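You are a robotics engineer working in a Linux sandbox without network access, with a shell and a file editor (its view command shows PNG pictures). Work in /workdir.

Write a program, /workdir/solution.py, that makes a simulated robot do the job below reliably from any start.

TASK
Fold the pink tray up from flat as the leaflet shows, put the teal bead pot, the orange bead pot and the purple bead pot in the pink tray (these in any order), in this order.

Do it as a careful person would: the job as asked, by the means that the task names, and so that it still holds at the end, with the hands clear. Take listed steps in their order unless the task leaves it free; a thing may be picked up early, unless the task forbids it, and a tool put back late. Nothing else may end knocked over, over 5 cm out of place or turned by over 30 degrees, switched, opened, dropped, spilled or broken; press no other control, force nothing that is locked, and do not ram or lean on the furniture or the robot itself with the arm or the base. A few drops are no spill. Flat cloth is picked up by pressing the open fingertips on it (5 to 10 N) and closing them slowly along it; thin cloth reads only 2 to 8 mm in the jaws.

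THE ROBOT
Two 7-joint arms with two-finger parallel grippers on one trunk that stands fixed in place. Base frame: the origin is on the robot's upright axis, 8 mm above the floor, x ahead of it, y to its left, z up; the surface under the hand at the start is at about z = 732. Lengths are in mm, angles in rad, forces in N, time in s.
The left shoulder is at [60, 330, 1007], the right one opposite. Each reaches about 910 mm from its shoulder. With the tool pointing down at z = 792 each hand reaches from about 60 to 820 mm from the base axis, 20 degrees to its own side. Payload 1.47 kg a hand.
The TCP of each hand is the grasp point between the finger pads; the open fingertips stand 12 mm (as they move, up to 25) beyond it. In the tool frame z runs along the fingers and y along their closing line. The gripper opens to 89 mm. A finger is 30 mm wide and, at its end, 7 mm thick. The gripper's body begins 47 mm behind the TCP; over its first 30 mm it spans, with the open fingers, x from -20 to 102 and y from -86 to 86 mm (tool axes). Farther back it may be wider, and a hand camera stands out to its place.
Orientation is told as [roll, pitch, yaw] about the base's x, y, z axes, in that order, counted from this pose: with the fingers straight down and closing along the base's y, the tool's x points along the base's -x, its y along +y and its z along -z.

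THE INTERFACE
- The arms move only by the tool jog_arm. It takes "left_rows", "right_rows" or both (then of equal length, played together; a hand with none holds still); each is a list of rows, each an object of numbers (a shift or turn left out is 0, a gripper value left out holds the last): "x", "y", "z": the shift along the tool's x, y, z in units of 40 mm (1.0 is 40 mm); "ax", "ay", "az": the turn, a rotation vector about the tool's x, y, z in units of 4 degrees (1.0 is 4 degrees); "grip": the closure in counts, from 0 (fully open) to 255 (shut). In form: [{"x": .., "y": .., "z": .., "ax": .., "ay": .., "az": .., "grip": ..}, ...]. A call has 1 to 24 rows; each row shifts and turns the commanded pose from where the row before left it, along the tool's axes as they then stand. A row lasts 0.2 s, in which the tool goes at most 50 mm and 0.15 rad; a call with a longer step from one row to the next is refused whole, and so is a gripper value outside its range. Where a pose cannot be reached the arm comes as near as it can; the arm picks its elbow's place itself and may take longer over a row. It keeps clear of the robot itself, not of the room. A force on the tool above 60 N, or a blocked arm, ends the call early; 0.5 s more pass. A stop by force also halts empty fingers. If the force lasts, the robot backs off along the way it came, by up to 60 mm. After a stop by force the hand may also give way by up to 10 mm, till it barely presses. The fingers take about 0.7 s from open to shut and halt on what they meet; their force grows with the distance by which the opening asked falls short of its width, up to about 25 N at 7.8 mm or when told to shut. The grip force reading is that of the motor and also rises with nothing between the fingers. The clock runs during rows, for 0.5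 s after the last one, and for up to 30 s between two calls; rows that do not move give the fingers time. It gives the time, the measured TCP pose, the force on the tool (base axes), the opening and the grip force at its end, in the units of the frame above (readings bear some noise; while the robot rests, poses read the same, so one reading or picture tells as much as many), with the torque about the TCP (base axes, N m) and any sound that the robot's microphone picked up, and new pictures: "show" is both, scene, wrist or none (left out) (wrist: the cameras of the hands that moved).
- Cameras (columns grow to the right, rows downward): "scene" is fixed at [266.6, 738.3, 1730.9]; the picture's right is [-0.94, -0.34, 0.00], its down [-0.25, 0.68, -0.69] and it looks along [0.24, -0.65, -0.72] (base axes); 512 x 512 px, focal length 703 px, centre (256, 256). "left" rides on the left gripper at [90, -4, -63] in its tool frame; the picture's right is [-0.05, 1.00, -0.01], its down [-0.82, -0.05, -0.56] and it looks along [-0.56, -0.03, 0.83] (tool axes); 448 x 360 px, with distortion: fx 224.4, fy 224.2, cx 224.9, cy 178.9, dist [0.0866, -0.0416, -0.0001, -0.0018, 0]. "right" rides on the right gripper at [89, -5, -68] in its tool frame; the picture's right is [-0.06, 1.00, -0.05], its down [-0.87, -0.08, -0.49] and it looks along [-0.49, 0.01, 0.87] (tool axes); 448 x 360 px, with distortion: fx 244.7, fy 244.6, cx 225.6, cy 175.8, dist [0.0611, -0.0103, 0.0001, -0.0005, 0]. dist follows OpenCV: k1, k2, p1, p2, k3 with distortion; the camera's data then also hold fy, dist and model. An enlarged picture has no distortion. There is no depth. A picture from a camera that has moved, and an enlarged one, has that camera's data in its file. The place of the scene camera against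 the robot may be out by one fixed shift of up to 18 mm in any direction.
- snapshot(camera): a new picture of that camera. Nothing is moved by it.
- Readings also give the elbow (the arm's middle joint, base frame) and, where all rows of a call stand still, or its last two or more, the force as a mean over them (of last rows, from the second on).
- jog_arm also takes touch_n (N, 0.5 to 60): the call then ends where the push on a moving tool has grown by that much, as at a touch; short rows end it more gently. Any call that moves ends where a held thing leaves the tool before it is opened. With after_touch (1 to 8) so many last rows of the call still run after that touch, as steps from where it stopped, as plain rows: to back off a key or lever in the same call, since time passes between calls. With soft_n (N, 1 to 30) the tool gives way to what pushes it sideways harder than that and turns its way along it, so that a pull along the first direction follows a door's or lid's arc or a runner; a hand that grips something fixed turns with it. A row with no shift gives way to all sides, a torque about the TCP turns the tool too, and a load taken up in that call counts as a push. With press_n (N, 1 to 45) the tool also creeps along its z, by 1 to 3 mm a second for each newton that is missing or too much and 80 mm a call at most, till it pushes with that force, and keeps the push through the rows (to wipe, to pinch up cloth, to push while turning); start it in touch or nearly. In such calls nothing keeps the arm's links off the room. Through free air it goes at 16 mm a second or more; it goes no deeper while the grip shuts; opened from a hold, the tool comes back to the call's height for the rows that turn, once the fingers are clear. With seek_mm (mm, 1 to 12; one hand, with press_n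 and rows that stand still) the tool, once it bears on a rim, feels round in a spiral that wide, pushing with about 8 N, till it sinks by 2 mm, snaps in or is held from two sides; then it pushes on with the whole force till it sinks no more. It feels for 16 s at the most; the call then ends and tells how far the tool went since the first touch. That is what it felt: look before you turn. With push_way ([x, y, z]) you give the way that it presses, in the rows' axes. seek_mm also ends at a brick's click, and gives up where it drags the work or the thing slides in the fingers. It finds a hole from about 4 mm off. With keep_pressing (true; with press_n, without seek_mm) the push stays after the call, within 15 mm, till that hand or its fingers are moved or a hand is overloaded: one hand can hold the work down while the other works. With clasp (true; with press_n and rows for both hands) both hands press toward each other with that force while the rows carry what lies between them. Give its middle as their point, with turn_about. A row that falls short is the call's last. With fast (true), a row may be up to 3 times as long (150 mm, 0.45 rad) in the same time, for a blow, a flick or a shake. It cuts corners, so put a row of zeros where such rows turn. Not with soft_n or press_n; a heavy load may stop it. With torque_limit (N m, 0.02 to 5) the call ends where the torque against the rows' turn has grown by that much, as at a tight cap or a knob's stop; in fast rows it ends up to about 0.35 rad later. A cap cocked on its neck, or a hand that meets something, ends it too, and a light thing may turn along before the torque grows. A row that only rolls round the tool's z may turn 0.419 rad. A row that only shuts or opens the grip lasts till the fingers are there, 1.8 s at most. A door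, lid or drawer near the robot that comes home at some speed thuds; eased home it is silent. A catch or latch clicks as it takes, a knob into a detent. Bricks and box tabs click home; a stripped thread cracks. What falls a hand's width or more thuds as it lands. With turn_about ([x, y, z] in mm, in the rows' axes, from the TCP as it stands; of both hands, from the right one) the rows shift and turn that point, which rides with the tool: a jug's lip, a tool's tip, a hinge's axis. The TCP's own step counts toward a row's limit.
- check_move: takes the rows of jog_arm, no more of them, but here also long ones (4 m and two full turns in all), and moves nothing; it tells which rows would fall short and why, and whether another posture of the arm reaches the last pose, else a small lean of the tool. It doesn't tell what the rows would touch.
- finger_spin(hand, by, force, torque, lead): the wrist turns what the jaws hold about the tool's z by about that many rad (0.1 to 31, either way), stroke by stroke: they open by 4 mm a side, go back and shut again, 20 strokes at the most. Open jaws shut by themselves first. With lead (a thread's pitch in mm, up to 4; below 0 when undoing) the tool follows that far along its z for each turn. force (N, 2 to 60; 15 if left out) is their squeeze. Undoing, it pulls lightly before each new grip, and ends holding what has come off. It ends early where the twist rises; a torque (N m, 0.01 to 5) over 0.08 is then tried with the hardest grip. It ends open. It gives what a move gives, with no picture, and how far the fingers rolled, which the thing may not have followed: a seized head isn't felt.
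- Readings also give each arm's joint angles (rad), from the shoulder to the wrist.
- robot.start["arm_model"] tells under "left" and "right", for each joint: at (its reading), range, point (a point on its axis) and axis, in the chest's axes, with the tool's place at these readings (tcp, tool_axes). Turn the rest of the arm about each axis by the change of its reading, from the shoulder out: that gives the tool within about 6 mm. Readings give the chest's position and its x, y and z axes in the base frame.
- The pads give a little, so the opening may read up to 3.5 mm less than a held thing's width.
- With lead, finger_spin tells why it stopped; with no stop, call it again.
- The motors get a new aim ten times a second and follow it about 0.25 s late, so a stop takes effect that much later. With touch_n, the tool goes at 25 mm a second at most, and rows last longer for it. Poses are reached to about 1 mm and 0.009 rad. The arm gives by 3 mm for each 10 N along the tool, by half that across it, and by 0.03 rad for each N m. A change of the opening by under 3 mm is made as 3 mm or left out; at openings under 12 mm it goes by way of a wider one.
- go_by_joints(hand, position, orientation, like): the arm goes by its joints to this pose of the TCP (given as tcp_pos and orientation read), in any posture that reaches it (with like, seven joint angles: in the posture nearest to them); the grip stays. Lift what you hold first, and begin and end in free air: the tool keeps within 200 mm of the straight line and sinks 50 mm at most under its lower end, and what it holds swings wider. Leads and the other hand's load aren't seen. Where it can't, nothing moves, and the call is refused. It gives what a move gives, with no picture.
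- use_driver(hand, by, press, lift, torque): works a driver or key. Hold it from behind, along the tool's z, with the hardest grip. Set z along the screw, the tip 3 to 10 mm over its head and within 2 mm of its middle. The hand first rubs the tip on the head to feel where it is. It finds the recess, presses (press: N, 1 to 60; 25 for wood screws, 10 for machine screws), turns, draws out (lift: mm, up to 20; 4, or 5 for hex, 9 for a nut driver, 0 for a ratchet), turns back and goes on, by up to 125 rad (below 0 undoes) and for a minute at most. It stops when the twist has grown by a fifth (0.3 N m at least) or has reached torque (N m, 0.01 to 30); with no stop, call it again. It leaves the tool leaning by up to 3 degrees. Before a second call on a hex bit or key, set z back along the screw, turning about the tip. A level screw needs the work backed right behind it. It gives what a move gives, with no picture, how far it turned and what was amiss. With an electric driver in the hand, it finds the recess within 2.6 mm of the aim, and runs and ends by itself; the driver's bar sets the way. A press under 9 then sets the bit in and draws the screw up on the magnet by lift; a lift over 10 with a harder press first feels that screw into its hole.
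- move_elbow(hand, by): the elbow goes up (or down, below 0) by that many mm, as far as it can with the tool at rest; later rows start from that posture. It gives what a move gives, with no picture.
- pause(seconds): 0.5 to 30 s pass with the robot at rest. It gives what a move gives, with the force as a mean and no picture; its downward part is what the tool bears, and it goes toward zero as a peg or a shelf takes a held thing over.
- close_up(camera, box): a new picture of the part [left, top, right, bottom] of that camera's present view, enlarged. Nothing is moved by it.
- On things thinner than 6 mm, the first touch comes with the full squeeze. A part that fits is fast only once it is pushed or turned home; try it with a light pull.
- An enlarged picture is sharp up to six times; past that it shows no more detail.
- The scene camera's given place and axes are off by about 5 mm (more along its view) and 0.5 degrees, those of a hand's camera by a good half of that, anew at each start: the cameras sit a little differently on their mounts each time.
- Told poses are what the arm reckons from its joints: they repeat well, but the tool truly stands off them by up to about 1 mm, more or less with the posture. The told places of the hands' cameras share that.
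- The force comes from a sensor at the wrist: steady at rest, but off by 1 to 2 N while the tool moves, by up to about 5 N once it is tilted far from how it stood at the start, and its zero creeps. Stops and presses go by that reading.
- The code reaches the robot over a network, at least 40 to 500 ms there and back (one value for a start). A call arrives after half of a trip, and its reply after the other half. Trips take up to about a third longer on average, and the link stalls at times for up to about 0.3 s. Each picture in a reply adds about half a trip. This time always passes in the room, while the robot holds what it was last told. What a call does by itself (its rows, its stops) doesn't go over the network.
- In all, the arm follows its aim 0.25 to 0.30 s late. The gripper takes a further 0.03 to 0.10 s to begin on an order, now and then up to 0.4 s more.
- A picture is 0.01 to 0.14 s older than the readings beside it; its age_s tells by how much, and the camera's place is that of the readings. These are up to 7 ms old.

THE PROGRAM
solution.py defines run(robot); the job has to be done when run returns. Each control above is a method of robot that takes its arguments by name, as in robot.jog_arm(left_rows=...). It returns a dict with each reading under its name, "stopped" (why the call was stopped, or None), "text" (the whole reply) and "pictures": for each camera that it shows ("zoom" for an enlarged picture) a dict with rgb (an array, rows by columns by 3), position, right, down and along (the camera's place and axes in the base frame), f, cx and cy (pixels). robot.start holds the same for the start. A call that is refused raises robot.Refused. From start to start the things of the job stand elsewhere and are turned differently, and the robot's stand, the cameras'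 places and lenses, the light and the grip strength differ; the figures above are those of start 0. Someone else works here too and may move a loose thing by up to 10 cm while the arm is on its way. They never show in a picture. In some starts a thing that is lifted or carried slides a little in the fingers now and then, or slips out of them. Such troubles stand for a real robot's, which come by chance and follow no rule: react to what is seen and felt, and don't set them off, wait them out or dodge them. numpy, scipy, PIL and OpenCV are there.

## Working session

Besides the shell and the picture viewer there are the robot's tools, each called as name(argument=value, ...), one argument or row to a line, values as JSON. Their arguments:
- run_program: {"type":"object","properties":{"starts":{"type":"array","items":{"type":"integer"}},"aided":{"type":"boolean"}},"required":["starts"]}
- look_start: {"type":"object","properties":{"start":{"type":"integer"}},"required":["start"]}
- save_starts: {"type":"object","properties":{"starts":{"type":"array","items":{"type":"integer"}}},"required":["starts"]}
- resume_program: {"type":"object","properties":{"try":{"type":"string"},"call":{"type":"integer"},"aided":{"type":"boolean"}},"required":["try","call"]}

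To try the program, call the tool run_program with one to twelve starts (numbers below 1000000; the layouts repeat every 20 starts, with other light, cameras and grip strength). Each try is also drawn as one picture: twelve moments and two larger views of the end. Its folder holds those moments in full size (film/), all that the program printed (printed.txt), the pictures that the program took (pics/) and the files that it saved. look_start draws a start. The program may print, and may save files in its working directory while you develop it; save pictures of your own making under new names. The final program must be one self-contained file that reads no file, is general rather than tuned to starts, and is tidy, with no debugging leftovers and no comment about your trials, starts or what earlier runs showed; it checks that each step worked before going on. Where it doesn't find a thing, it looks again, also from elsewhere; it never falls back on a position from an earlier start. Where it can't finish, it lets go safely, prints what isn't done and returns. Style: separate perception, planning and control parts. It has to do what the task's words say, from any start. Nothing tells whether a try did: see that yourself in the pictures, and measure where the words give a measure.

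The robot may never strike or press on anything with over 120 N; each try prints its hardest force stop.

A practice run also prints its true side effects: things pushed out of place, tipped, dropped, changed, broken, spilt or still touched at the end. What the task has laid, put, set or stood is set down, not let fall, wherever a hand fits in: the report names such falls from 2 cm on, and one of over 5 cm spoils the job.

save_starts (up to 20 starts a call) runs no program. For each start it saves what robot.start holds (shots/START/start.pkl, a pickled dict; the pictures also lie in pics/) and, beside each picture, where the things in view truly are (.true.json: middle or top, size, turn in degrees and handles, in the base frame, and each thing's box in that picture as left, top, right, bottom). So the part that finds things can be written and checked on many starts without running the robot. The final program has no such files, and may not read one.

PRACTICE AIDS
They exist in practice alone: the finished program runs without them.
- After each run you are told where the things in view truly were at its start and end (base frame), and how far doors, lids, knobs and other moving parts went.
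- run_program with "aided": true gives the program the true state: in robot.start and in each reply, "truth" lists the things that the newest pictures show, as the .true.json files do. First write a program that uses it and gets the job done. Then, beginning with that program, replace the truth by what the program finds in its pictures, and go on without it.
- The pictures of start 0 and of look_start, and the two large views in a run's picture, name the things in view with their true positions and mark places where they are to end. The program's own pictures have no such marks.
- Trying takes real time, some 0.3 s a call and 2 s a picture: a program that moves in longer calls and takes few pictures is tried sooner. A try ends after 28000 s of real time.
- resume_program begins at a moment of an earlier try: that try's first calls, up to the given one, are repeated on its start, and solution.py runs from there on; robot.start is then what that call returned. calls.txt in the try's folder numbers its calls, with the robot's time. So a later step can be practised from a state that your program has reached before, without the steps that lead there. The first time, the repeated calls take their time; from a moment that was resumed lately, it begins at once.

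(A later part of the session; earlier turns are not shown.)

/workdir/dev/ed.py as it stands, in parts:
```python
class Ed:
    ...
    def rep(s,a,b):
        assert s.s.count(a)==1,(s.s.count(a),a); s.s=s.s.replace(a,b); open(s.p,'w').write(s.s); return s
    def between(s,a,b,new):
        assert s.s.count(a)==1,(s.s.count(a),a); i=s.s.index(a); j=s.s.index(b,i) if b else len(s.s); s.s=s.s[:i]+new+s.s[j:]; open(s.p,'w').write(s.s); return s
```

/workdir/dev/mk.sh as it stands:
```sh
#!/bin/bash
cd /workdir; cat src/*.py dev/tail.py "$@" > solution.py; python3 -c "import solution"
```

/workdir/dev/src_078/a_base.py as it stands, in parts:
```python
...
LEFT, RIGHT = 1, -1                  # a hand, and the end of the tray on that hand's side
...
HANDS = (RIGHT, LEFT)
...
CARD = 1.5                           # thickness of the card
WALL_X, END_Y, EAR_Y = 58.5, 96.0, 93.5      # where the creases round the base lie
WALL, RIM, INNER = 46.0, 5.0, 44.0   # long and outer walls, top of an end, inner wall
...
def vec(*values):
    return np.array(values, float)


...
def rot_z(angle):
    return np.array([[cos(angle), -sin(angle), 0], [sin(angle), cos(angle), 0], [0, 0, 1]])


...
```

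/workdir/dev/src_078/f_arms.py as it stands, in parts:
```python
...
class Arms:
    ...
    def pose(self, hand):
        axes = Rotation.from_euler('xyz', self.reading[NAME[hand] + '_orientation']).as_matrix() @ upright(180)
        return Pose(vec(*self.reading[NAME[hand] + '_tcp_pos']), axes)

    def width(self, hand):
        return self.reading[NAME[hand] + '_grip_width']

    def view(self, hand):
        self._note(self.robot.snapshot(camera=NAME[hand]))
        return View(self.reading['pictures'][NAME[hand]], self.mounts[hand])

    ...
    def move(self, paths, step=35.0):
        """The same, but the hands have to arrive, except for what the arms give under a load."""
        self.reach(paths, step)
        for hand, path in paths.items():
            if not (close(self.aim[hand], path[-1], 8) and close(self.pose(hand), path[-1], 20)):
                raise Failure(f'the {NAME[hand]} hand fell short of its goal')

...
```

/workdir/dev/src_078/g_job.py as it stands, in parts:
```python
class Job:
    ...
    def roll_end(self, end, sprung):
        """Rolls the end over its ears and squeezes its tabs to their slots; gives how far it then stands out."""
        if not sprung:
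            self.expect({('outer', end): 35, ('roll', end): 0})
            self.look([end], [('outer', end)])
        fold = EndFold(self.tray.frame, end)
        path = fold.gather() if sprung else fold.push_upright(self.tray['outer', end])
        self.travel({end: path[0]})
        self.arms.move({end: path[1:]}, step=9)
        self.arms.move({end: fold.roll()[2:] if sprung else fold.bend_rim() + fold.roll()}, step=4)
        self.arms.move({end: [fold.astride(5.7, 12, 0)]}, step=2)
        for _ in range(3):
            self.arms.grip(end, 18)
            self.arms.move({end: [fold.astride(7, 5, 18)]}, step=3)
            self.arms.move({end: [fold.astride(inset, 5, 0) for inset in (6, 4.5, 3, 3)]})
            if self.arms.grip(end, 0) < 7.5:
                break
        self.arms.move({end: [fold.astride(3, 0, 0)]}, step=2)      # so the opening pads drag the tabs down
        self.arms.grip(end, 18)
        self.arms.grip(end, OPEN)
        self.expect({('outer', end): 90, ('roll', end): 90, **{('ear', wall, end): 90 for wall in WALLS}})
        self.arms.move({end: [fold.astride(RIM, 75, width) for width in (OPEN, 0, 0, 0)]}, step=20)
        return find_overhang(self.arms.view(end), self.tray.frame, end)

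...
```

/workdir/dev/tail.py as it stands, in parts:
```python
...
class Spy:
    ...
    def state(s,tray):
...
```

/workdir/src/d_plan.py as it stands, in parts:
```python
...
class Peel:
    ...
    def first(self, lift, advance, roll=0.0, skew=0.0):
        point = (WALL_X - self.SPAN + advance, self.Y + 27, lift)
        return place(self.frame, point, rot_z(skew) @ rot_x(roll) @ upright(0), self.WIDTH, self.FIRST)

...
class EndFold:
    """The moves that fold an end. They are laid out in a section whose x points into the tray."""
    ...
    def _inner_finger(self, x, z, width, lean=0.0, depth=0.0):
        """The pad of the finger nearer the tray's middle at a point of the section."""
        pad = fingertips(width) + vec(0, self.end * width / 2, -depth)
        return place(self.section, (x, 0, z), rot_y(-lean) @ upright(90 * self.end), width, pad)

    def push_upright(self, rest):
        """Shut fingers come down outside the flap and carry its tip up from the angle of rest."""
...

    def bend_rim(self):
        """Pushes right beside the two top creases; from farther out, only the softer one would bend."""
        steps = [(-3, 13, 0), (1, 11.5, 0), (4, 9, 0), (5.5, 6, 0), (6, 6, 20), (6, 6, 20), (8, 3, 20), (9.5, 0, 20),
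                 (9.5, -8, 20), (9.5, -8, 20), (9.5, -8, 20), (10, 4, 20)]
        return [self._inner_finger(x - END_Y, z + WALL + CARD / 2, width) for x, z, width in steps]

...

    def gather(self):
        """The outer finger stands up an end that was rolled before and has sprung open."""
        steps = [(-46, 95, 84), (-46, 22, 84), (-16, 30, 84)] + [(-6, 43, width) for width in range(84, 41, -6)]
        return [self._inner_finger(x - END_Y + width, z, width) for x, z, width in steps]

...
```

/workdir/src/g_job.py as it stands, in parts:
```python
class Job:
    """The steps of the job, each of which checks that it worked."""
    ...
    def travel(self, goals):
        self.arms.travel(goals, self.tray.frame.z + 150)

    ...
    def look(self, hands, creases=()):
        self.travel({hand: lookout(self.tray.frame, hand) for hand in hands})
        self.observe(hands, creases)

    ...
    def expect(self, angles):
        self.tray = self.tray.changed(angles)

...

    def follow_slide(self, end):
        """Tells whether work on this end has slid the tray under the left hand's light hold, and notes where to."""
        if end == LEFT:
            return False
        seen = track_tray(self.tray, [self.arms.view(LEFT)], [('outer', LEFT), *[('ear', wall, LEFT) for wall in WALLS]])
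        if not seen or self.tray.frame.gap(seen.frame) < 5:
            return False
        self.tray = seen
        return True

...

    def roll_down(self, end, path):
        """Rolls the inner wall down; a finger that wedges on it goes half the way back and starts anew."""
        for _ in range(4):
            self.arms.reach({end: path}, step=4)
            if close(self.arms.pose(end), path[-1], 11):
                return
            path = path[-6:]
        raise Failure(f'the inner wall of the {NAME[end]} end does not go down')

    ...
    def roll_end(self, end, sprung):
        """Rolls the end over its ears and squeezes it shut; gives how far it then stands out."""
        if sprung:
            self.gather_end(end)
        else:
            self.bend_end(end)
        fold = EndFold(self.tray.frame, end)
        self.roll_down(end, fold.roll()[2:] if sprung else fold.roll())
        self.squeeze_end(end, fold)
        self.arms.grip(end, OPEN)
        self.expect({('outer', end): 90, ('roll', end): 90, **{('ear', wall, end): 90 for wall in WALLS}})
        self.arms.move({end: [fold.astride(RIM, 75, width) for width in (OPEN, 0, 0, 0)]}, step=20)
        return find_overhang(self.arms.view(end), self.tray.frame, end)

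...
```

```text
truly, parts that move: pink tray back wall turns from 90 (shut) to 0 (open) degrees: -0 at the start, -0 to 136.6 on the way, 89.2 at the end; pink tray left back ear turns from 90 (shut) to 0 (open) degrees: 0 at the start, -0.3 to 121 on the way, 89.5 at the end; pink tray left outer wall turns from 90 (shut) to 0 (open) degrees: 0 at the start, 0 to 90.6 on the way, 89.4 at the end; pink tray left wall top turns from 90 (shut) to 0 (open) degrees: -0 at the start, -0 to 102 on the way, 88.9 at the end; pink tray left inner wall turns from 90 (shut) to 0 (open) degrees: -0 at the start, -0 to 105.8 on the way, 90.2 at the end; pink tray right back ear turns from 90 (shut) to 0 (open) degrees: -0 at the start, -0.3 to 118.3 on the way, 89.5 at the end; pink tray right outer wall turns from 90 (shut) to 0 (open) degrees: 0 at the start, 0 to 90.5 on the way, 89.4 at the end; pink tray front wall turns from 90 (shut) to 0 (open) degrees: -0 at the start, -0 to 135.8 on the way, 89.2 at the end

start 711: the program ran to its end; ended at 622 s after 364 calls; force stops 0; side effects: none; picture: runs/089_start711/film.png
truly, at the start (base frame, mm): pink tray middle [445.0, 198.0, 733.0], turned -85.0 degrees; bead pot middle [393.0, -86.0, 763.0], turned -40.0 degrees; pink tray inside top [449.0, 198.0, 734.0], turned -85.0 degrees; bead pot middle [446.0, -138.0, 763.0], turned 85.0 degrees; bead pot middle [517.0, -174.0, 763.0], turned 85.0 degrees; bottle of distilled water middle [572.0, -363.0, 827.0], turned 2.0 degrees; wire jig plate middle [730.0, -187.0, 740.0], turned -131.0 degrees; pink tray left outer wall middle [435.0, 317.0, 733.0], turned to 0.0 degrees (shut 90.0, open 0.0); pot board middle [453.0, -138.0, 738.0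], turned -127.0 degrees; pink tray left wall top middle [432.0, 342.0, 733.0], turned to -0.0 degrees (shut 90.0, open 0.0); pink tray left back ear middle [514.0, 323.0, 733.0], turned to 0.0 degrees (shut 90.0, open 0.0); pink tray left inner wall middle [430.0, 367.0, 733.0], turned to -0.0 degrees (shut 90.0, open 0.0); pink tray left front ear middle [355.0, 309.0, 733.0], turned to -0.0 degrees (shut 90.0, open 0.0); pink tray back wall middle [526.0, 205.0, 733.0], turned to -0.0 degrees (shut 90.0, open 0.0); pink tray front wall middle [364.0, 191.0, 733.0], turned to -0.0 degrees (shut 90.0, open 0.0); gift tray leaflet middle [719.0, 204.0, 864.0], turned -82.0 degrees
truly, at the end (base frame, mm): pink tray middle [417.0, 188.0, 733.0], turned -91.0 degrees; bead pot middle [417.0, 243.0, 752.0], turned -56.0 degrees; pink tray inside top [421.0, 188.0, 734.0], turned -91.0 degrees; bead pot middle [416.0, 188.0, 752.0], turned 70.0 degrees; bead pot middle [418.0, 135.0, 752.0], turned 84.0 degrees; pink tray right wall top middle [417.0, 94.0, 779.0], turned to 89.1 degrees (shut 90.0, open 0.0); pink tray left wall top middle [418.0, 281.0, 779.0], turned to 88.7 degrees (shut 90.0, open 0.0); pink tray right outer wall middle [417.0, 92.0, 756.0], turned to 89.4 degrees (shut 90.0, open 0.0); pink tray left outer wall middle [418.0, 284.0, 756.0], turned to 89.4 degrees (shut 90.0, open 0.0); pink tray right inner wall middle [417.0, 96.0, 756.0], turned to 91.4 degrees (shut 90.0, open 0.0); pink tray left inner wall middle [418.0, 278.0, 756.0], turned to 90.4 degrees (shut 90.0, open 0.0); pink tray right front ear middle [383.0, 94.0, 755.0], turned to 89.5 degrees (shut 90.0, open 0.0); pink tray right back ear middle [450.0, 94.0, 755.0], turned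 to 89.5 degrees (shut 90.0, open 0.0); pink tray left front ear middle [385.0, 281.0, 755.0], turned to 89.5 degrees (shut 90.0, open 0.0); pink tray left back ear middle [452.0, 281.0, 755.0], turned to 89.5 degrees (shut 90.0, open 0.0); pink tray front wall middle [359.0, 188.0, 756.0], turned to 89.3 degrees (shut 90.0, open 0.0)
truly, parts that move: pink tray left outer wall turns from 90 (shut) to 0 (open) degrees: 0 at the start, 0 to 90.5 on the way, 89.4 at the end; pink tray left wall top turns from 90 (shut) to 0 (open) degrees: -0 at the start, -0 to 96.8 on the way, 88.7 at the end; pink tray left back ear turns from 90 (shut) to 0 (open) degrees: 0 at the start, -0.3 to 119.1 on the way, 89.5 at the end; pink tray left inner wall turns from 90 (shut) to 0 (open) degrees: -0 at the start, -0 to 97.8 on the way, 90.4 at the end; pink tray left front ear turns from 90 (shut) to 0 (open) degrees: -0 at the start, -0.2 to 119.7 on the way, 89.5 at the end; pink tray back wall turns from 90 (shut) to 0 (open) degrees: -0 at the start, -0 to 136.9 on the way, 89.3 at the end; pink tray front wall turns from 90 (shut) to 0 (open) degrees: -0 at the start, -0 to 135.8 on the way, 89.3 at the end; pink tray right outer wall turns from 90 (shut) to 0 (open) degrees: 0 at the start, 0 to 90.6 on the way, 89.4 at the end

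start 713: the program ran to its end; ended at 592 s after 362 calls; force stops 0; side effects: none; picture: runs/089_start713/film.png
truly, at the start (base frame, mm): pink tray middle [530.0, 107.0, 735.0], turned -106.0 degrees; bead pot middle [552.0, -315.0, 762.0], turned 52.0 degrees; pink tray inside top [533.0, 106.0, 736.0], turned -106.0 degrees; bead pot middle [510.0, -233.0, 762.0], turned -14.0 degrees; bead pot middle [470.0, -173.0, 762.0], turned -42.0 degrees; pot board middle [508.0, -239.0, 740.0], turned 27.0 degrees; pink tray front wall middle [451.0, 130.0, 735.0], turned to -0.0 degrees (shut 90.0, open 0.0); pink tray right inner wall middle [482.0, -55.0, 735.0], turned to -0.0 degrees (shut 90.0, open 0.0); pink tray right wall top middle [489.0, -31.0, 735.0], turned to -0.0 degrees (shut 90.0, open 0.0); pink tray right front ear middle [420.0, 15.0, 735.0], turned to -0.0 degrees (shut 90.0, open 0.0); pink tray left front ear middle [486.0, 244.0, 735.0], turned to -0.0 degrees (shut 90.0, open 0.0); pink tray right outer wall middle [496.0, -7.0, 735.0], turned to 0.0 degrees (shut 90.0, open 0.0); pink tray left outer wall middle [563.0, 222.0, 735.0], turned to 0.0 degrees (shut 90.0, open 0.0); pink tray left wall top middle [570.0, 246.0, 735.0], turned to -0.0 degrees (shut 90.0, open 0.0); pink tray back wall middle [608.0, 85.0, 735.0], turned to -0.0 degrees (shut 90.0, open 0.0); pink tray right back ear middle [573.0, -29.0, 735.0], turned to -0.0 degrees (shut 90.0, open 0.0)
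truly, at the end (base frame, mm): pink tray middle [477.0, 135.0, 735.0], turned -90.0 degrees; bead pot middle [478.0, 82.0, 753.0], turned 52.0 degrees; pink tray inside top [481.0, 135.0, 736.0], turned -90.0 degrees; bead pot middle [477.0, 137.0, 753.0], turned -13.0 degrees; bead pot middle [478.0, 191.0, 753.0], turned -42.0 degrees; pink tray right wall top middle [477.0, 41.0, 781.0], turned to 89.9 degrees (shut 90.0, open 0.0); pink tray left wall top middle [477.0, 229.0, 781.0], turned to 88.6 degrees (shut 90.0, open 0.0); pink tray right outer wall middle [477.0, 39.0, 758.0], turned to 89.4 degrees (shut 90.0, open 0.0); pink tray left outer wall middle [477.0, 231.0, 758.0], turned to 89.4 degrees (shut 90.0, open 0.0); pink tray right inner wall middle [477.0, 44.0, 759.0], turned to 90.6 degrees (shut 90.0, open 0.0); pink tray left inner wall middle [477.0, 226.0, 759.0], turned to 90.5 degrees (shut 90.0, open 0.0); pink tray right back ear middle [511.0, 41.0, 757.0], turned to 89.5 degrees (shut 90.0, open 0.0); pink tray right front ear middle [444.0, 41.0, 757.0], turned to 89.5 degrees (shut 90.0, open 0.0); pink tray left back ear middle [510.0, 229.0, 757.0], turned to 89.5 degrees (shut 90.0, open 0.0); pink tray left front ear middle [443.0, 229.0, 757.0], turned to 89.5 degrees (shut 90.0, open 0.0); pink tray back wall middle [536.0, 135.0, 758.0], turned to 89.1 degrees (shut 90.0, open 0.0)
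truly, parts that move: pink tray front wall turns from 90 (shut) to 0 (open) degrees: -0 at the start, -0 to 135.5 on the way, 89.1 at the end; pink tray right inner wall turns from 90 (shut) to 0 (open) degrees: -0 at the start, -0 to 106.7 on the way, 90.6 at the end; pink tray right wall top turns from 90 (shut) to 0 (open) degrees: -0 at the start, -0 to 100 on the way, 89.9 at the end; pink tray right front ear turns from 90 (shut) to 0 (open) degrees: -0 at the start, -0.1 to 123.3 on the way, 89.5 at the end; pink tray left front ear turns from 90 (shut) to 0 (open) degrees: -0 at the start, -0.1 to 117.1 on the way, 89.5 at the end; pink tray right outer wall turns from 90 (shut) to 0 (open) degrees: 0 at the start, 0 to 90.6 on the way, 89.4 at the end; pink tray left outer wall turns from 90 (shut) to 0 (open) degrees: 0 at the start, 0 to 90.5 on the way, 89.4 at the end; pink tray left wall top turns from 90 (shut) to 0 (open) degrees: -0 at the start, -0 to 100.2 on the way, 88.6 at the end

start 716: the program ran to its end; ended at 857 s after 424 calls; force stops 0; side effects: none; picture: runs/089_start716/film.png
truly, at the start (base frame, mm): pink tray middle [614.0, 21.0, 741.0], turned -115.0 degrees; bead pot middle [545.0, -324.0, 769.0], turned -20.0 degrees; pink tray inside top [617.0, 19.0, 742.0], turned -115.0 degrees; bead pot middle [523.0, -244.0, 770.0], turned 79.0 degrees; bead pot middle [531.0, -166.0, 771.0], turned -35.0 degrees; pot board middle [536.0, -242.0, 747.0], turned 4.0 degrees; pink tray front wall middle [540.0, 55.0, 741.0], turned to 0.0 degrees (shut 90.0, open 0.0); pink tray right inner wall middle [543.0, -133.0, 741.0], turned to 0.1 degrees (shut 90.0, open 0.0); pink tray right front ear middle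 [492.0, -54.0, 741.0], turned to 0.0 degrees (shut 90.0, open 0.0); pink tray left front ear middle [591.0, 162.0, 741.0], turned to 0.0 degrees (shut 90.0, open 0.0); pink tray right wall top middle [554.0, -110.0, 741.0], turned to -0.1 degrees (shut 90.0, open 0.0); pink tray right outer wall middle [564.0, -87.0, 741.0], turned to -0.0 degrees (shut 90.0, open 0.0); pink tray right back ear middle [637.0, -121.0, 741.0], turned to 0.0 degrees (shut 90.0, open 0.0); pink tray left outer wall middle [664.0, 129.0, 741.0], turned to -0.0 degrees (shut 90.0, open 0.0); bottle of distilled water middle [754.0, -441.0, 836.0], turned 56.0 degrees; pink tray left wall top middle [674.0, 152.0, 741.0], turned to 0.0 degrees (shut 90.0, open 0.0)
truly, at the end (base frame, mm): pink tray middle [504.0, 121.0, 741.0], turned -93.0 degrees; bead pot middle [501.0, 67.0, 759.0], turned -21.0 degrees; pink tray inside top [508.0, 121.0, 742.0], turned -93.0 degrees; bead pot middle [502.0, 121.0, 759.0], turned 77.0 degrees; bead pot middle [504.0, 174.0, 759.0], turned -37.0 degrees; pink tray right wall top middle [499.0, 28.0, 787.0], turned to 88.4 degrees (shut 90.0, open 0.0); pink tray left wall top middle [508.0, 215.0, 787.0], turned to 88.4 degrees (shut 90.0, open 0.0); pink tray right outer wall middle [499.0, 25.0, 764.0], turned to 89.4 degrees (shut 90.0, open 0.0); pink tray left outer wall middle [508.0, 217.0, 764.0], turned to 89.4 degrees (shut 90.0, open 0.0); pink tray right inner wall middle [500.0, 30.0, 765.0], turned to 92.1 degrees (shut 90.0, open 0.0); pink tray left inner wall middle [508.0, 212.0, 765.0], turned to 90.6 degrees (shut 90.0, open 0.0); pink tray left front ear middle [475.0, 216.0, 763.0], turned to 89.5 degrees (shut 90.0, open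 0.0); pink tray right front ear middle [466.0, 29.0, 763.0], turned to 89.5 degrees (shut 90.0, open 0.0); pink tray right back ear middle [533.0, 26.0, 763.0], turned to 89.5 degrees (shut 90.0, open 0.0); pink tray left back ear middle [541.0, 213.0, 763.0], turned to 89.5 degrees (shut 90.0, open 0.0); pink tray front wall middle [445.0, 124.0, 764.0], turned to 89.3 degrees (shut 90.0, open 0.0)
truly, parts that move: pink tray front wall turns from 90 (shut) to 0 (open) degrees: 0 at the start, 0 to 135.4 on the way, 89.3 at the end; pink tray right inner wall turns from 90 (shut) to 0 (open) degrees: 0.1 at the start, 0 to 106.3 on the way, 92.1 at the end; pink tray right front ear turns from 90 (shut) to 0 (open) degrees: 0 at the start, -0.1 to 120.7 on the way, 89.5 at the end; pink tray left front ear turns from 90 (shut) to 0 (open) degrees: 0 at the start, -0.1 to 119.4 on the way, 89.5 at the end; pink tray right wall top turns from 90 (shut) to 0 (open) degrees: -0.1 at the start, -0.1 to 101.1 on the way, 88.4 at the end; pink tray right outer wall turns from 90 (shut) to 0 (open) degrees: -0 at the start, -0 to 90.6 on the way, 89.4 at the end; pink tray right back ear turns from 90 (shut) to 0 (open) degrees: 0 at the start, -0.2 to 119.7 on the way, 89.5 at the end; pink tray left outer wall turns from 90 (shut) to 0 (open) degrees: -0 at the start, -0 to 90.5 on the way, 89.4 at the end

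start 718: the program ran to its end; ended at 765 s after 402 calls; force stops 0; side effects: none; picture: runs/089_start718/film.png
truly, at the start (base frame, mm): pink tray middle [473.0, 53.0, 737.0], turned 112.0 degrees; bead pot middle [297.0, -184.0, 764.0], turned -74.0 degrees; pink tray inside top [469.0, 51.0, 738.0], turned 112.0 degrees; bead pot middle [390.0, -173.0, 764.0], turned 0.0 degrees; bead pot middle [468.0, -189.0, 764.0], turned 10.0 degrees; pot board middle [390.0, -179.0, 741.0], turned -93.0 degrees; pink tray back wall middle [397.0, 22.0, 737.0], turned to -0.0 degrees (shut 90.0, open 0.0); pink tray front wall middle [548.0, 84.0, 737.0], turned to -0.0 degrees (shut 90.0, open 0.0); pink tray left back ear middle [444.0, -87.0, 737.0], turned to 0.0 degrees (shut 90.0, open 0.0); pink tray right outer wall middle [427.0, 163.0, 737.0], turned to 0.0 degrees (shut 90.0, open 0.0); pink tray right back ear middle [353.0, 132.0, 737.0], turned to -0.0 degrees (shut 90.0, open 0.0); pink tray right wall top middle [418.0, 186.0, 737.0], turned to -0.0 degrees (shut 90.0, open 0.0); pink tray right front ear middle [501.0, 193.0, 737.0], turned to -0.0 degrees (shut 90.0, open 0.0); pink tray left inner wall middle [537.0, -104.0, 737.0], turned to -0.0 degrees (shut 90.0, open 0.0); pink tray left outer wall middle [518.0, -57.0, 737.0], turned to 0.0 degrees (shut 90.0, open 0.0); pink tray right inner wall middle [408.0, 209.0, 737.0], turned to -0.0 degrees (shut 90.0, open 0.0)
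truly, at the end (base frame, mm): pink tray middle [425.0, 112.0, 737.0], turned 89.0 degrees; bead pot middle [425.0, 112.0, 755.0], turned -75.0 degrees; pink tray inside top [421.0, 112.0, 738.0], turned 89.0 degrees; bead pot middle [424.0, 166.0, 755.0], turned -31.0 degrees; bead pot middle [423.0, 58.0, 755.0], turned 9.0 degrees; pink tray right wall top middle [426.0, 206.0, 783.0], turned to 89.0 degrees (shut 90.0, open 0.0); pink tray left wall top middle [423.0, 18.0, 783.0], turned to 89.8 degrees (shut 90.0, open 0.0); pink tray right outer wall middle [426.0, 208.0, 760.0], turned to 89.4 degrees (shut 90.0, open 0.0); pink tray left outer wall middle [423.0, 16.0, 760.0], turned to 89.4 degrees (shut 90.0, open 0.0); pink tray right inner wall middle [426.0, 203.0, 760.0], turned to 90.1 degrees (shut 90.0, open 0.0); pink tray left inner wall middle [424.0, 21.0, 760.0], turned to 90.7 degrees (shut 90.0, open 0.0); pink tray right back ear middle [392.0, 206.0, 758.0], turned to 89.5 degrees (shut 90.0, open 0.0); pink tray right front ear middle [459.0, 205.0, 758.0], turned to 89.5 degrees (shut 90.0, open 0.0); pink tray left back ear middle [390.0, 19.0, 758.0], turned to 89.5 degrees (shut 90.0, open 0.0); pink tray left front ear middle [457.0, 18.0, 758.0], turned to 89.5 degrees (shut 90.0, open 0.0); pink tray back wall middle [366.0, 113.0, 760.0], turned to 89.3 degrees (shut 90.0, open 0.0)
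truly, parts that move: pink tray back wall turns from 90 (shut) to 0 (open) degrees: -0 at the start, -0 to 136 on the way, 89.3 at the end; pink tray front wall turns from 90 (shut) to 0 (open) degrees: -0 at the start, -0 to 136 on the way, 89.3 at the end; pink tray left back ear turns from 90 (shut) to 0 (open) degrees: 0 at the start, -0.1 to 118 on the way, 89.5 at the end; pink tray right outer wall turns from 90 (shut) to 0 (open) degrees: 0 at the start, 0 to 90.6 on the way, 89.4 at the end; pink tray right back ear turns from 90 (shut) to 0 (open) degrees: -0 at the start, -0.1 to 118.8 on the way, 89.5 at the end; pink tray right wall top turns from 90 (shut) to 0 (open) degrees: -0 at the start, -0.1 to 99.5 on the way, 89 at the end; pink tray right front ear turns from 90 (shut) to 0 (open) degrees: -0 at the start, -0.3 to 118.1 on the way, 89.5 at the end; pink tray left inner wall turns from 90 (shut) to 0 (open) degrees: -0 at the start, -0 to 96.7 on the way, 90.7 at the end
```

```bash
cd /workdir && for d in runs/089_*; do echo "== $d"; grep -A2 "SLID" $d/printed.txt | sed 's/| \(err\[[^]]*\]\).*/| \1/' | cut -c1-150; grep "ROLLED\|FAILED\|Stopped\|The tray is\|stand_pot" $d/printed.txt | cut -c1-150; done
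```

```text
== runs/089_start157
   235 SLID err[ 0.6 -1.2 -0.5] efL90 efR90 enL82 enR90 iR4 oL34 oR90 tR76 wf89 FL [0.5, 1.0, 6.3]
   236 see [438.8 131.8   0.2] 0.97 oL36 enL95 efL54 | err[-0.2  0.8 -0.8]
   follow False
   237 ROLLED [0.5 2.6 2.4] 16.4
   264 ROLLED [ 1.  -1.1  3.3] 16.4
The tray is folded and the three pots are in it.
== runs/089_start701
   292 SLID err[-0.8 -9.   0.2] efL102 efR86 enL94 enR86 iR19 oL34 oR56 tR86 wf88 FL [0.2, 0.6, 5.9]
   293 see [389.3 178.7  -1.9] 0.99 oL36 enL92 efL93 | err[-0.7 -0.3  0.1]
   follow True
--
   317 SLID err[-0.9  0.   0.4] efL102 efR87 enL94 enR87 iR19 oL34 oR61 tR87 wf87 FL [0.3, 0.2, 6.1]
   318 see [389.1 178.6  -1.9] 0.99 oL36 enL100 efL101 | err[-0.9  0.6  0.1]
   follow False
   296 ROLLED [1.2 1.5 1.1] 14.0
   320 ROLLED [-0.1  0.1 -0.6] 14.0
Stopped: the right hand felt nothing under it. Not done: roll the ends over and lock them; put the pots in.
== runs/089_start703
   235 SLID err[-0.1 -7.5  0.9] efL91 efR90 enL90 enR90 iR5 oL33 oR91 tR45 wf87 FL [-0.2, 1.5, 5.7]
   236 see [469.1 154.3   2.7] 0.99 oL35 enL93 efL86 | err[0.1 0.3 0.7]
   follow True
   239 ROLLED [2.4 2.5 7.4] 16.1
   266 ROLLED [ 0.1 -1.2  3.4] 16.1
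The tray is folded and the three pots are in it.
== runs/089_start705
   234 SLID err[-1.5 -1.   1.1] efL91 efR90 enL84 enR90 iR4 oL37 oR90 tR75 wf86 wn88 FL [-0.2, 0.9, 5.8]
   235 see [423.8 200.2   1.9] 0.94 oL38 enL90 efL51 | err[-2.2  0.2 -0.1]
   follow False
   236 ROLLED [-0.6  3.   2.9] 16.4
   263 ROLLED [ 2.1 -1.9  4. ] 16.0
The tray is folded and the three pots are in it.
== runs/089_start707
   236 SLID err[-0.1 -1.5  0.5] efL87 efR90 enL82 enR90 iR3 oL33 oR90 tR73 wf86 FL [0.2, 1.1, 6.0]
   237 see [492.6 130.8   3. ] 0.99 oL35 enL88 efL88 | err[ 0.6 -0.2  0. ]
   follow False
   238 ROLLED [-0.9  3.3  2.3] 16.5
   265 ROLLED [ 1.3 -1.8  4.7] 15.3
The tray is folded and the three pots are in it.
== runs/089_start709
   235 SLID err[ 0.1 -2.8 -0.6] efL88 efR90 enL82 enR90 iR3 oL33 oR90 tR75 wf87 FL [-0.4, 1.6, 6.6]
   236 see [476.3  91.6   1.6] 0.99 oL34 enL94 efL88 | err[ 0.3 -0.4 -0.4]
   follow False
   237 ROLLED [0.2 4.  2.4] 16.4
   265 ROLLED [-0.1 -1.6  3.1] 16.8
The tray is folded and the three pots are in it.
== runs/089_start711
   235 SLID err[ 1.  -8.8  0.4] efL92 efR92 enL93 enR90 iR4 oL29 oR91 tR47 wf82 FL [0.0, 1.2, 3.9]
   236 see [413.5 216.6  -0.5] 0.99 oL31 enL94 efL23 | err[-1.5  0.6 -0.5]
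   follow True
   239 ROLLED [0.6 2.7 4.4] 15.6
   266 ROLLED [ 1.4 -1.4  3.9] 15.2
The tray is folded and the three pots are in it.
== runs/089_start713
   235 SLID err[-0.  -0.2 -0.7] efL88 efR90 enL82 enR90 iR3 oL36 oR90 tR69 wf87 FL [0.6, 0.8, 5.8]
   236 see [476.4 134.7   0.5] 0.98 oL37 enL97 efL88 | err[-0.6  0.7 -0.5]
   follow False
   237 ROLLED [0.8 1.9 4.3] 15.7
   264 ROLLED [ 0.8 -1.2  1.5] 16.5
The tray is folded and the three pots are in it.
== runs/089_start716
   295 SLID err[ -1.1 -10.8   0.3] efL96 efR90 enL87 enR90 iR4 oL34 oR91 tR42 wf84 FL [-0.9, 1.1, 2.5]
   296 see [500.4 131.4  -2.3] 1.00 oL36 enL84 efL94 | err[-0.6  1.4 -0.3]
   follow True
   299 ROLLED [1.2 2.6 4.8] 15.5
   326 ROLLED [ 0.9 -1.5  3.6] 15.8
The tray is folded and the three pots are in it.
== runs/089_start718
   265 SLID err[-0.9 -2.  -0.5] efL86 efR90 enL82 enR90 iR4 oL32 oR90 tR68 wf86 FL [-0.3, 0.9, 5.2]
   266 see [421.9 113.1  -0.4] 0.93 oL32 enL84 efL89 | err[-1.1  0.1 -0.4]
   follow False
   267 ROLLED [0.3 2.5 3.6] 15.5
   294 ROLLED [ 0.7 -1.2  3.8] 16.0
The tray is folded and the three pots are in it.
```

```bash
cd /workdir && python3 - <<'P'
import sys; sys.path.insert(0,'dev')
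from ed import Ed
g=Ed('g')
g.between("    def follow_slide(self, end):","    def roll_down",'''    def bend_rim(self, end, fold):
        """Bends the end's top creases. A hand that only rests on the ears bears down meanwhile, or the tray slides."""
        rest = self.arms.aim[LEFT]
        firm = bear_down(self.tray.frame, rest) if end == RIGHT else None
        if firm:
            self.arms.move({LEFT: firm}, step=2)
        self.arms.move({end: fold.push_rim()}, step=4)
        if firm:
            self.arms.move({LEFT: firm[::-1]}, step=3)
        self.arms.move({end: fold.press_rim()}, step=4)

''')
g.rep('''        rest = self.arms.aim[LEFT]
        firm = bear_down(self.tray.frame, rest) if''','''        firm = bear_down(self.tray.frame, self.arms.aim[LEFT]) if''')
g.between("        if sprung:\n            self.gather_end","        self.roll_down(end,",'''        if not sprung:
            self.expect({('outer', end): 35, ('roll', end): 0})
            self.look([end], [('outer', end)])
        fold = EndFold(self.tray.frame, end)
        path = fold.gather() if sprung else fold.push_upright(self.tray['outer', end])
        self.travel({end: path[0]})
        self.arms.move({end: path[1:]}, step=9)
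        if not sprung:
            self.bend_rim(end, fold)
''')
d=Ed('d')
d.between("    def bend_rim(self):","    def gather(self):",'''    def _over_rim(self, steps):
        return [self._inner_finger(x - END_Y, z + WALL + CARD / 2, width) for x, z, width in steps]

    def push_rim(self):
        """Pushes the flap over right beside its two creases; from farther out, only the softer one would bend."""
        return self._over_rim([(-3, 13, 0), (1, 11.5, 0), (4, 9, 0), (5.5, 6, 0), (6, 6, 20), (6, 6, 20), (8, 3, 20),
                               (9.5, 0, 20)])

    def press_rim(self):
        """Presses the flap down just inside the ears."""
        return self._over_rim([(9.5, -8, 20)] * 3 + [(10, 4, 20)])

''')
s=open('src/d_plan.py').read().rstrip('\n')+'''


def bear_down(frame, clamp):
    """From the light hold on the left ears to a firm one, drawing them clear of the end flap first."""
    return [clamp._replace(p=clamp.p + rot_z(frame.yaw) @ vec(0, -draw, -depth))
            for draw, depth in ((0, 0), (3, 1), (3, 14))]

'''
open('src/d_plan.py','w').write(s)
P
cat > dev/x18.py <<'P'
_br=Job.bend_rim
def _bend(self,end,fold):
    _br(self,end,fold)
    if end==RIGHT:
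        for h in HANDS: self.arms.view(h)
        print('  ',SPY.n,'SLID',SPY.state(self.tray),'FL',self.arms.reading['left_ft_force'])
Job.bend_rim=_bend
_sq=Job.squeeze_end
def _squeeze(self,end,fold):
    a=self.arms; print('  ',SPY.n,'ROLLED',a.pose(end).p-a.aim[end].p,a.width(end)); _sq(self,end,fold)
Job.squeeze_end=_squeeze
P
grep -n "close_end -1" -A1 runs/089_start701/printed.txt | cut -c1-150; cat dev/state.py
```

```text
64:283 close_end -1
65-   285 see [389.2 170.   -1.8] 0.99 oR24 | err[ 0.2 -1.   0.2] efL89 efR75 enL82 enR76 oL35 wf86 wn87
import sys,pickle,numpy as np
exec(''.join(open('/workdir/src/'+f).read() for f in ('a_base.py','b_see.py')))
log=pickle.load(open(f'/workdir/runs/{sys.argv[1]}/views.pkl','rb')); n=int(sys.argv[2]); M={}
T=[l for l in log if l[0]=='track']; l=[l for l in T if l[1]<=n][-1]
T0=T
if len(sys.argv)>3: T=[l for l in pickle.load(open(f'/workdir/runs/{sys.argv[3]}/views.pkl','rb')) if l[0]=='track']
two=[x for x in T if len(x[4])==2][-1]
M={h:two[4][i][1].tolist() for i,h in enumerate(HANDS)}
if two[4][0][0]['f']!=[x for x in T if len(x[4])==2][0][4][0][0]['f']: M={-h:m for h,m in M.items()}
tr=track_tray(Tray(Frame(*l[2]),l[3]),[View(p,m) for p,m in l[4]],l[5])
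open('/workdir/dev/st.py','w').write('STATE='+repr(dict(frame=[float(x) for x in tr.frame],angles={k:float(v) for k,v in tr.angles.items()},mounts=M,board=T[-1][6].get('pot board',{'centre':[0,0,0]})['centre']))+'\n')
```

```bash
cd /workdir && dev/mk.sh dev/x18.py && sed -n '/def bend_rim(self, end/,/def press_tabs_home/p' src/g_job.py
```

```text
    def bend_rim(self, end, fold):
        """Bends the end's top creases. A hand that only rests on the ears bears down meanwhile, or the tray slides."""
        firm = bear_down(self.tray.frame, self.arms.aim[LEFT]) if end == RIGHT else None
        if firm:
            self.arms.move({LEFT: firm}, step=2)
        self.arms.move({end: fold.push_rim()}, step=4)
        if firm:
            self.arms.move({LEFT: firm[::-1]}, step=3)
        self.arms.move({end: fold.press_rim()}, step=4)

    def roll_down(self, end, path):
        """Rolls the inner wall down; a finger that wedges on it goes half the way back and starts anew."""
        for _ in range(4):
            self.arms.reach({end: path}, step=4)
            if close(self.arms.pose(end), path[-1], 11):
                return
            path = path[-6:]
        raise Failure(f'the inner wall of the {NAME[end]} end does not go down')

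    def squeeze_end(self, end, fold):
        """Squeezes the rolled end at its foot, which brings its tabs over their slots."""
        self.arms.move({end: [fold.astride(5.7, 12, 0)]}, step=2)
        for _ in range(3):
            self.arms.grip(end, 18)
            self.arms.move({end: [fold.astride(7, 5, 18)]}, step=3)
            self.arms.move({end: [fold.astride(inset, 5, 0) for inset in (6, 4.5, 3, 3)]})
            if self.arms.grip(end, 0) < 7.5:
                break
        self.arms.move({end: [fold.astride(3, 0, 0)]}, step=2)      # so the opening pads drag the tabs down
        self.arms.grip(end, 18)

    def roll_end(self, end, sprung):
        """Rolls the end over its ears and squeezes it shut; gives how far it then stands out."""
        if not sprung:
            self.expect({('outer', end): 35, ('roll', end): 0})
            self.look([end], [('outer', end)])
        fold = EndFold(self.tray.frame, end)
        path = fold.gather() if sprung else fold.push_upright(self.tray['outer', end])
        self.travel({end: path[0]})
        self.arms.move({end: path[1:]}, step=9)
        if not sprung:
            self.bend_rim(end, fold)
        self.roll_down(end, fold.roll()[2:] if sprung else fold.roll())
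        self.squeeze_end(end, fold)
        self.arms.grip(end, OPEN)
        self.expect({('outer', end): 90, ('roll', end): 90, **{('ear', wall, end): 90 for wall in WALLS}})
        self.arms.move({end: [fold.astride(RIM, 75, width) for width in (OPEN, 0, 0, 0)]}, step=20)
        return find_overhang(self.arms.view(end), self.tray.frame, end)

    def press_tabs_home(self, end):
```

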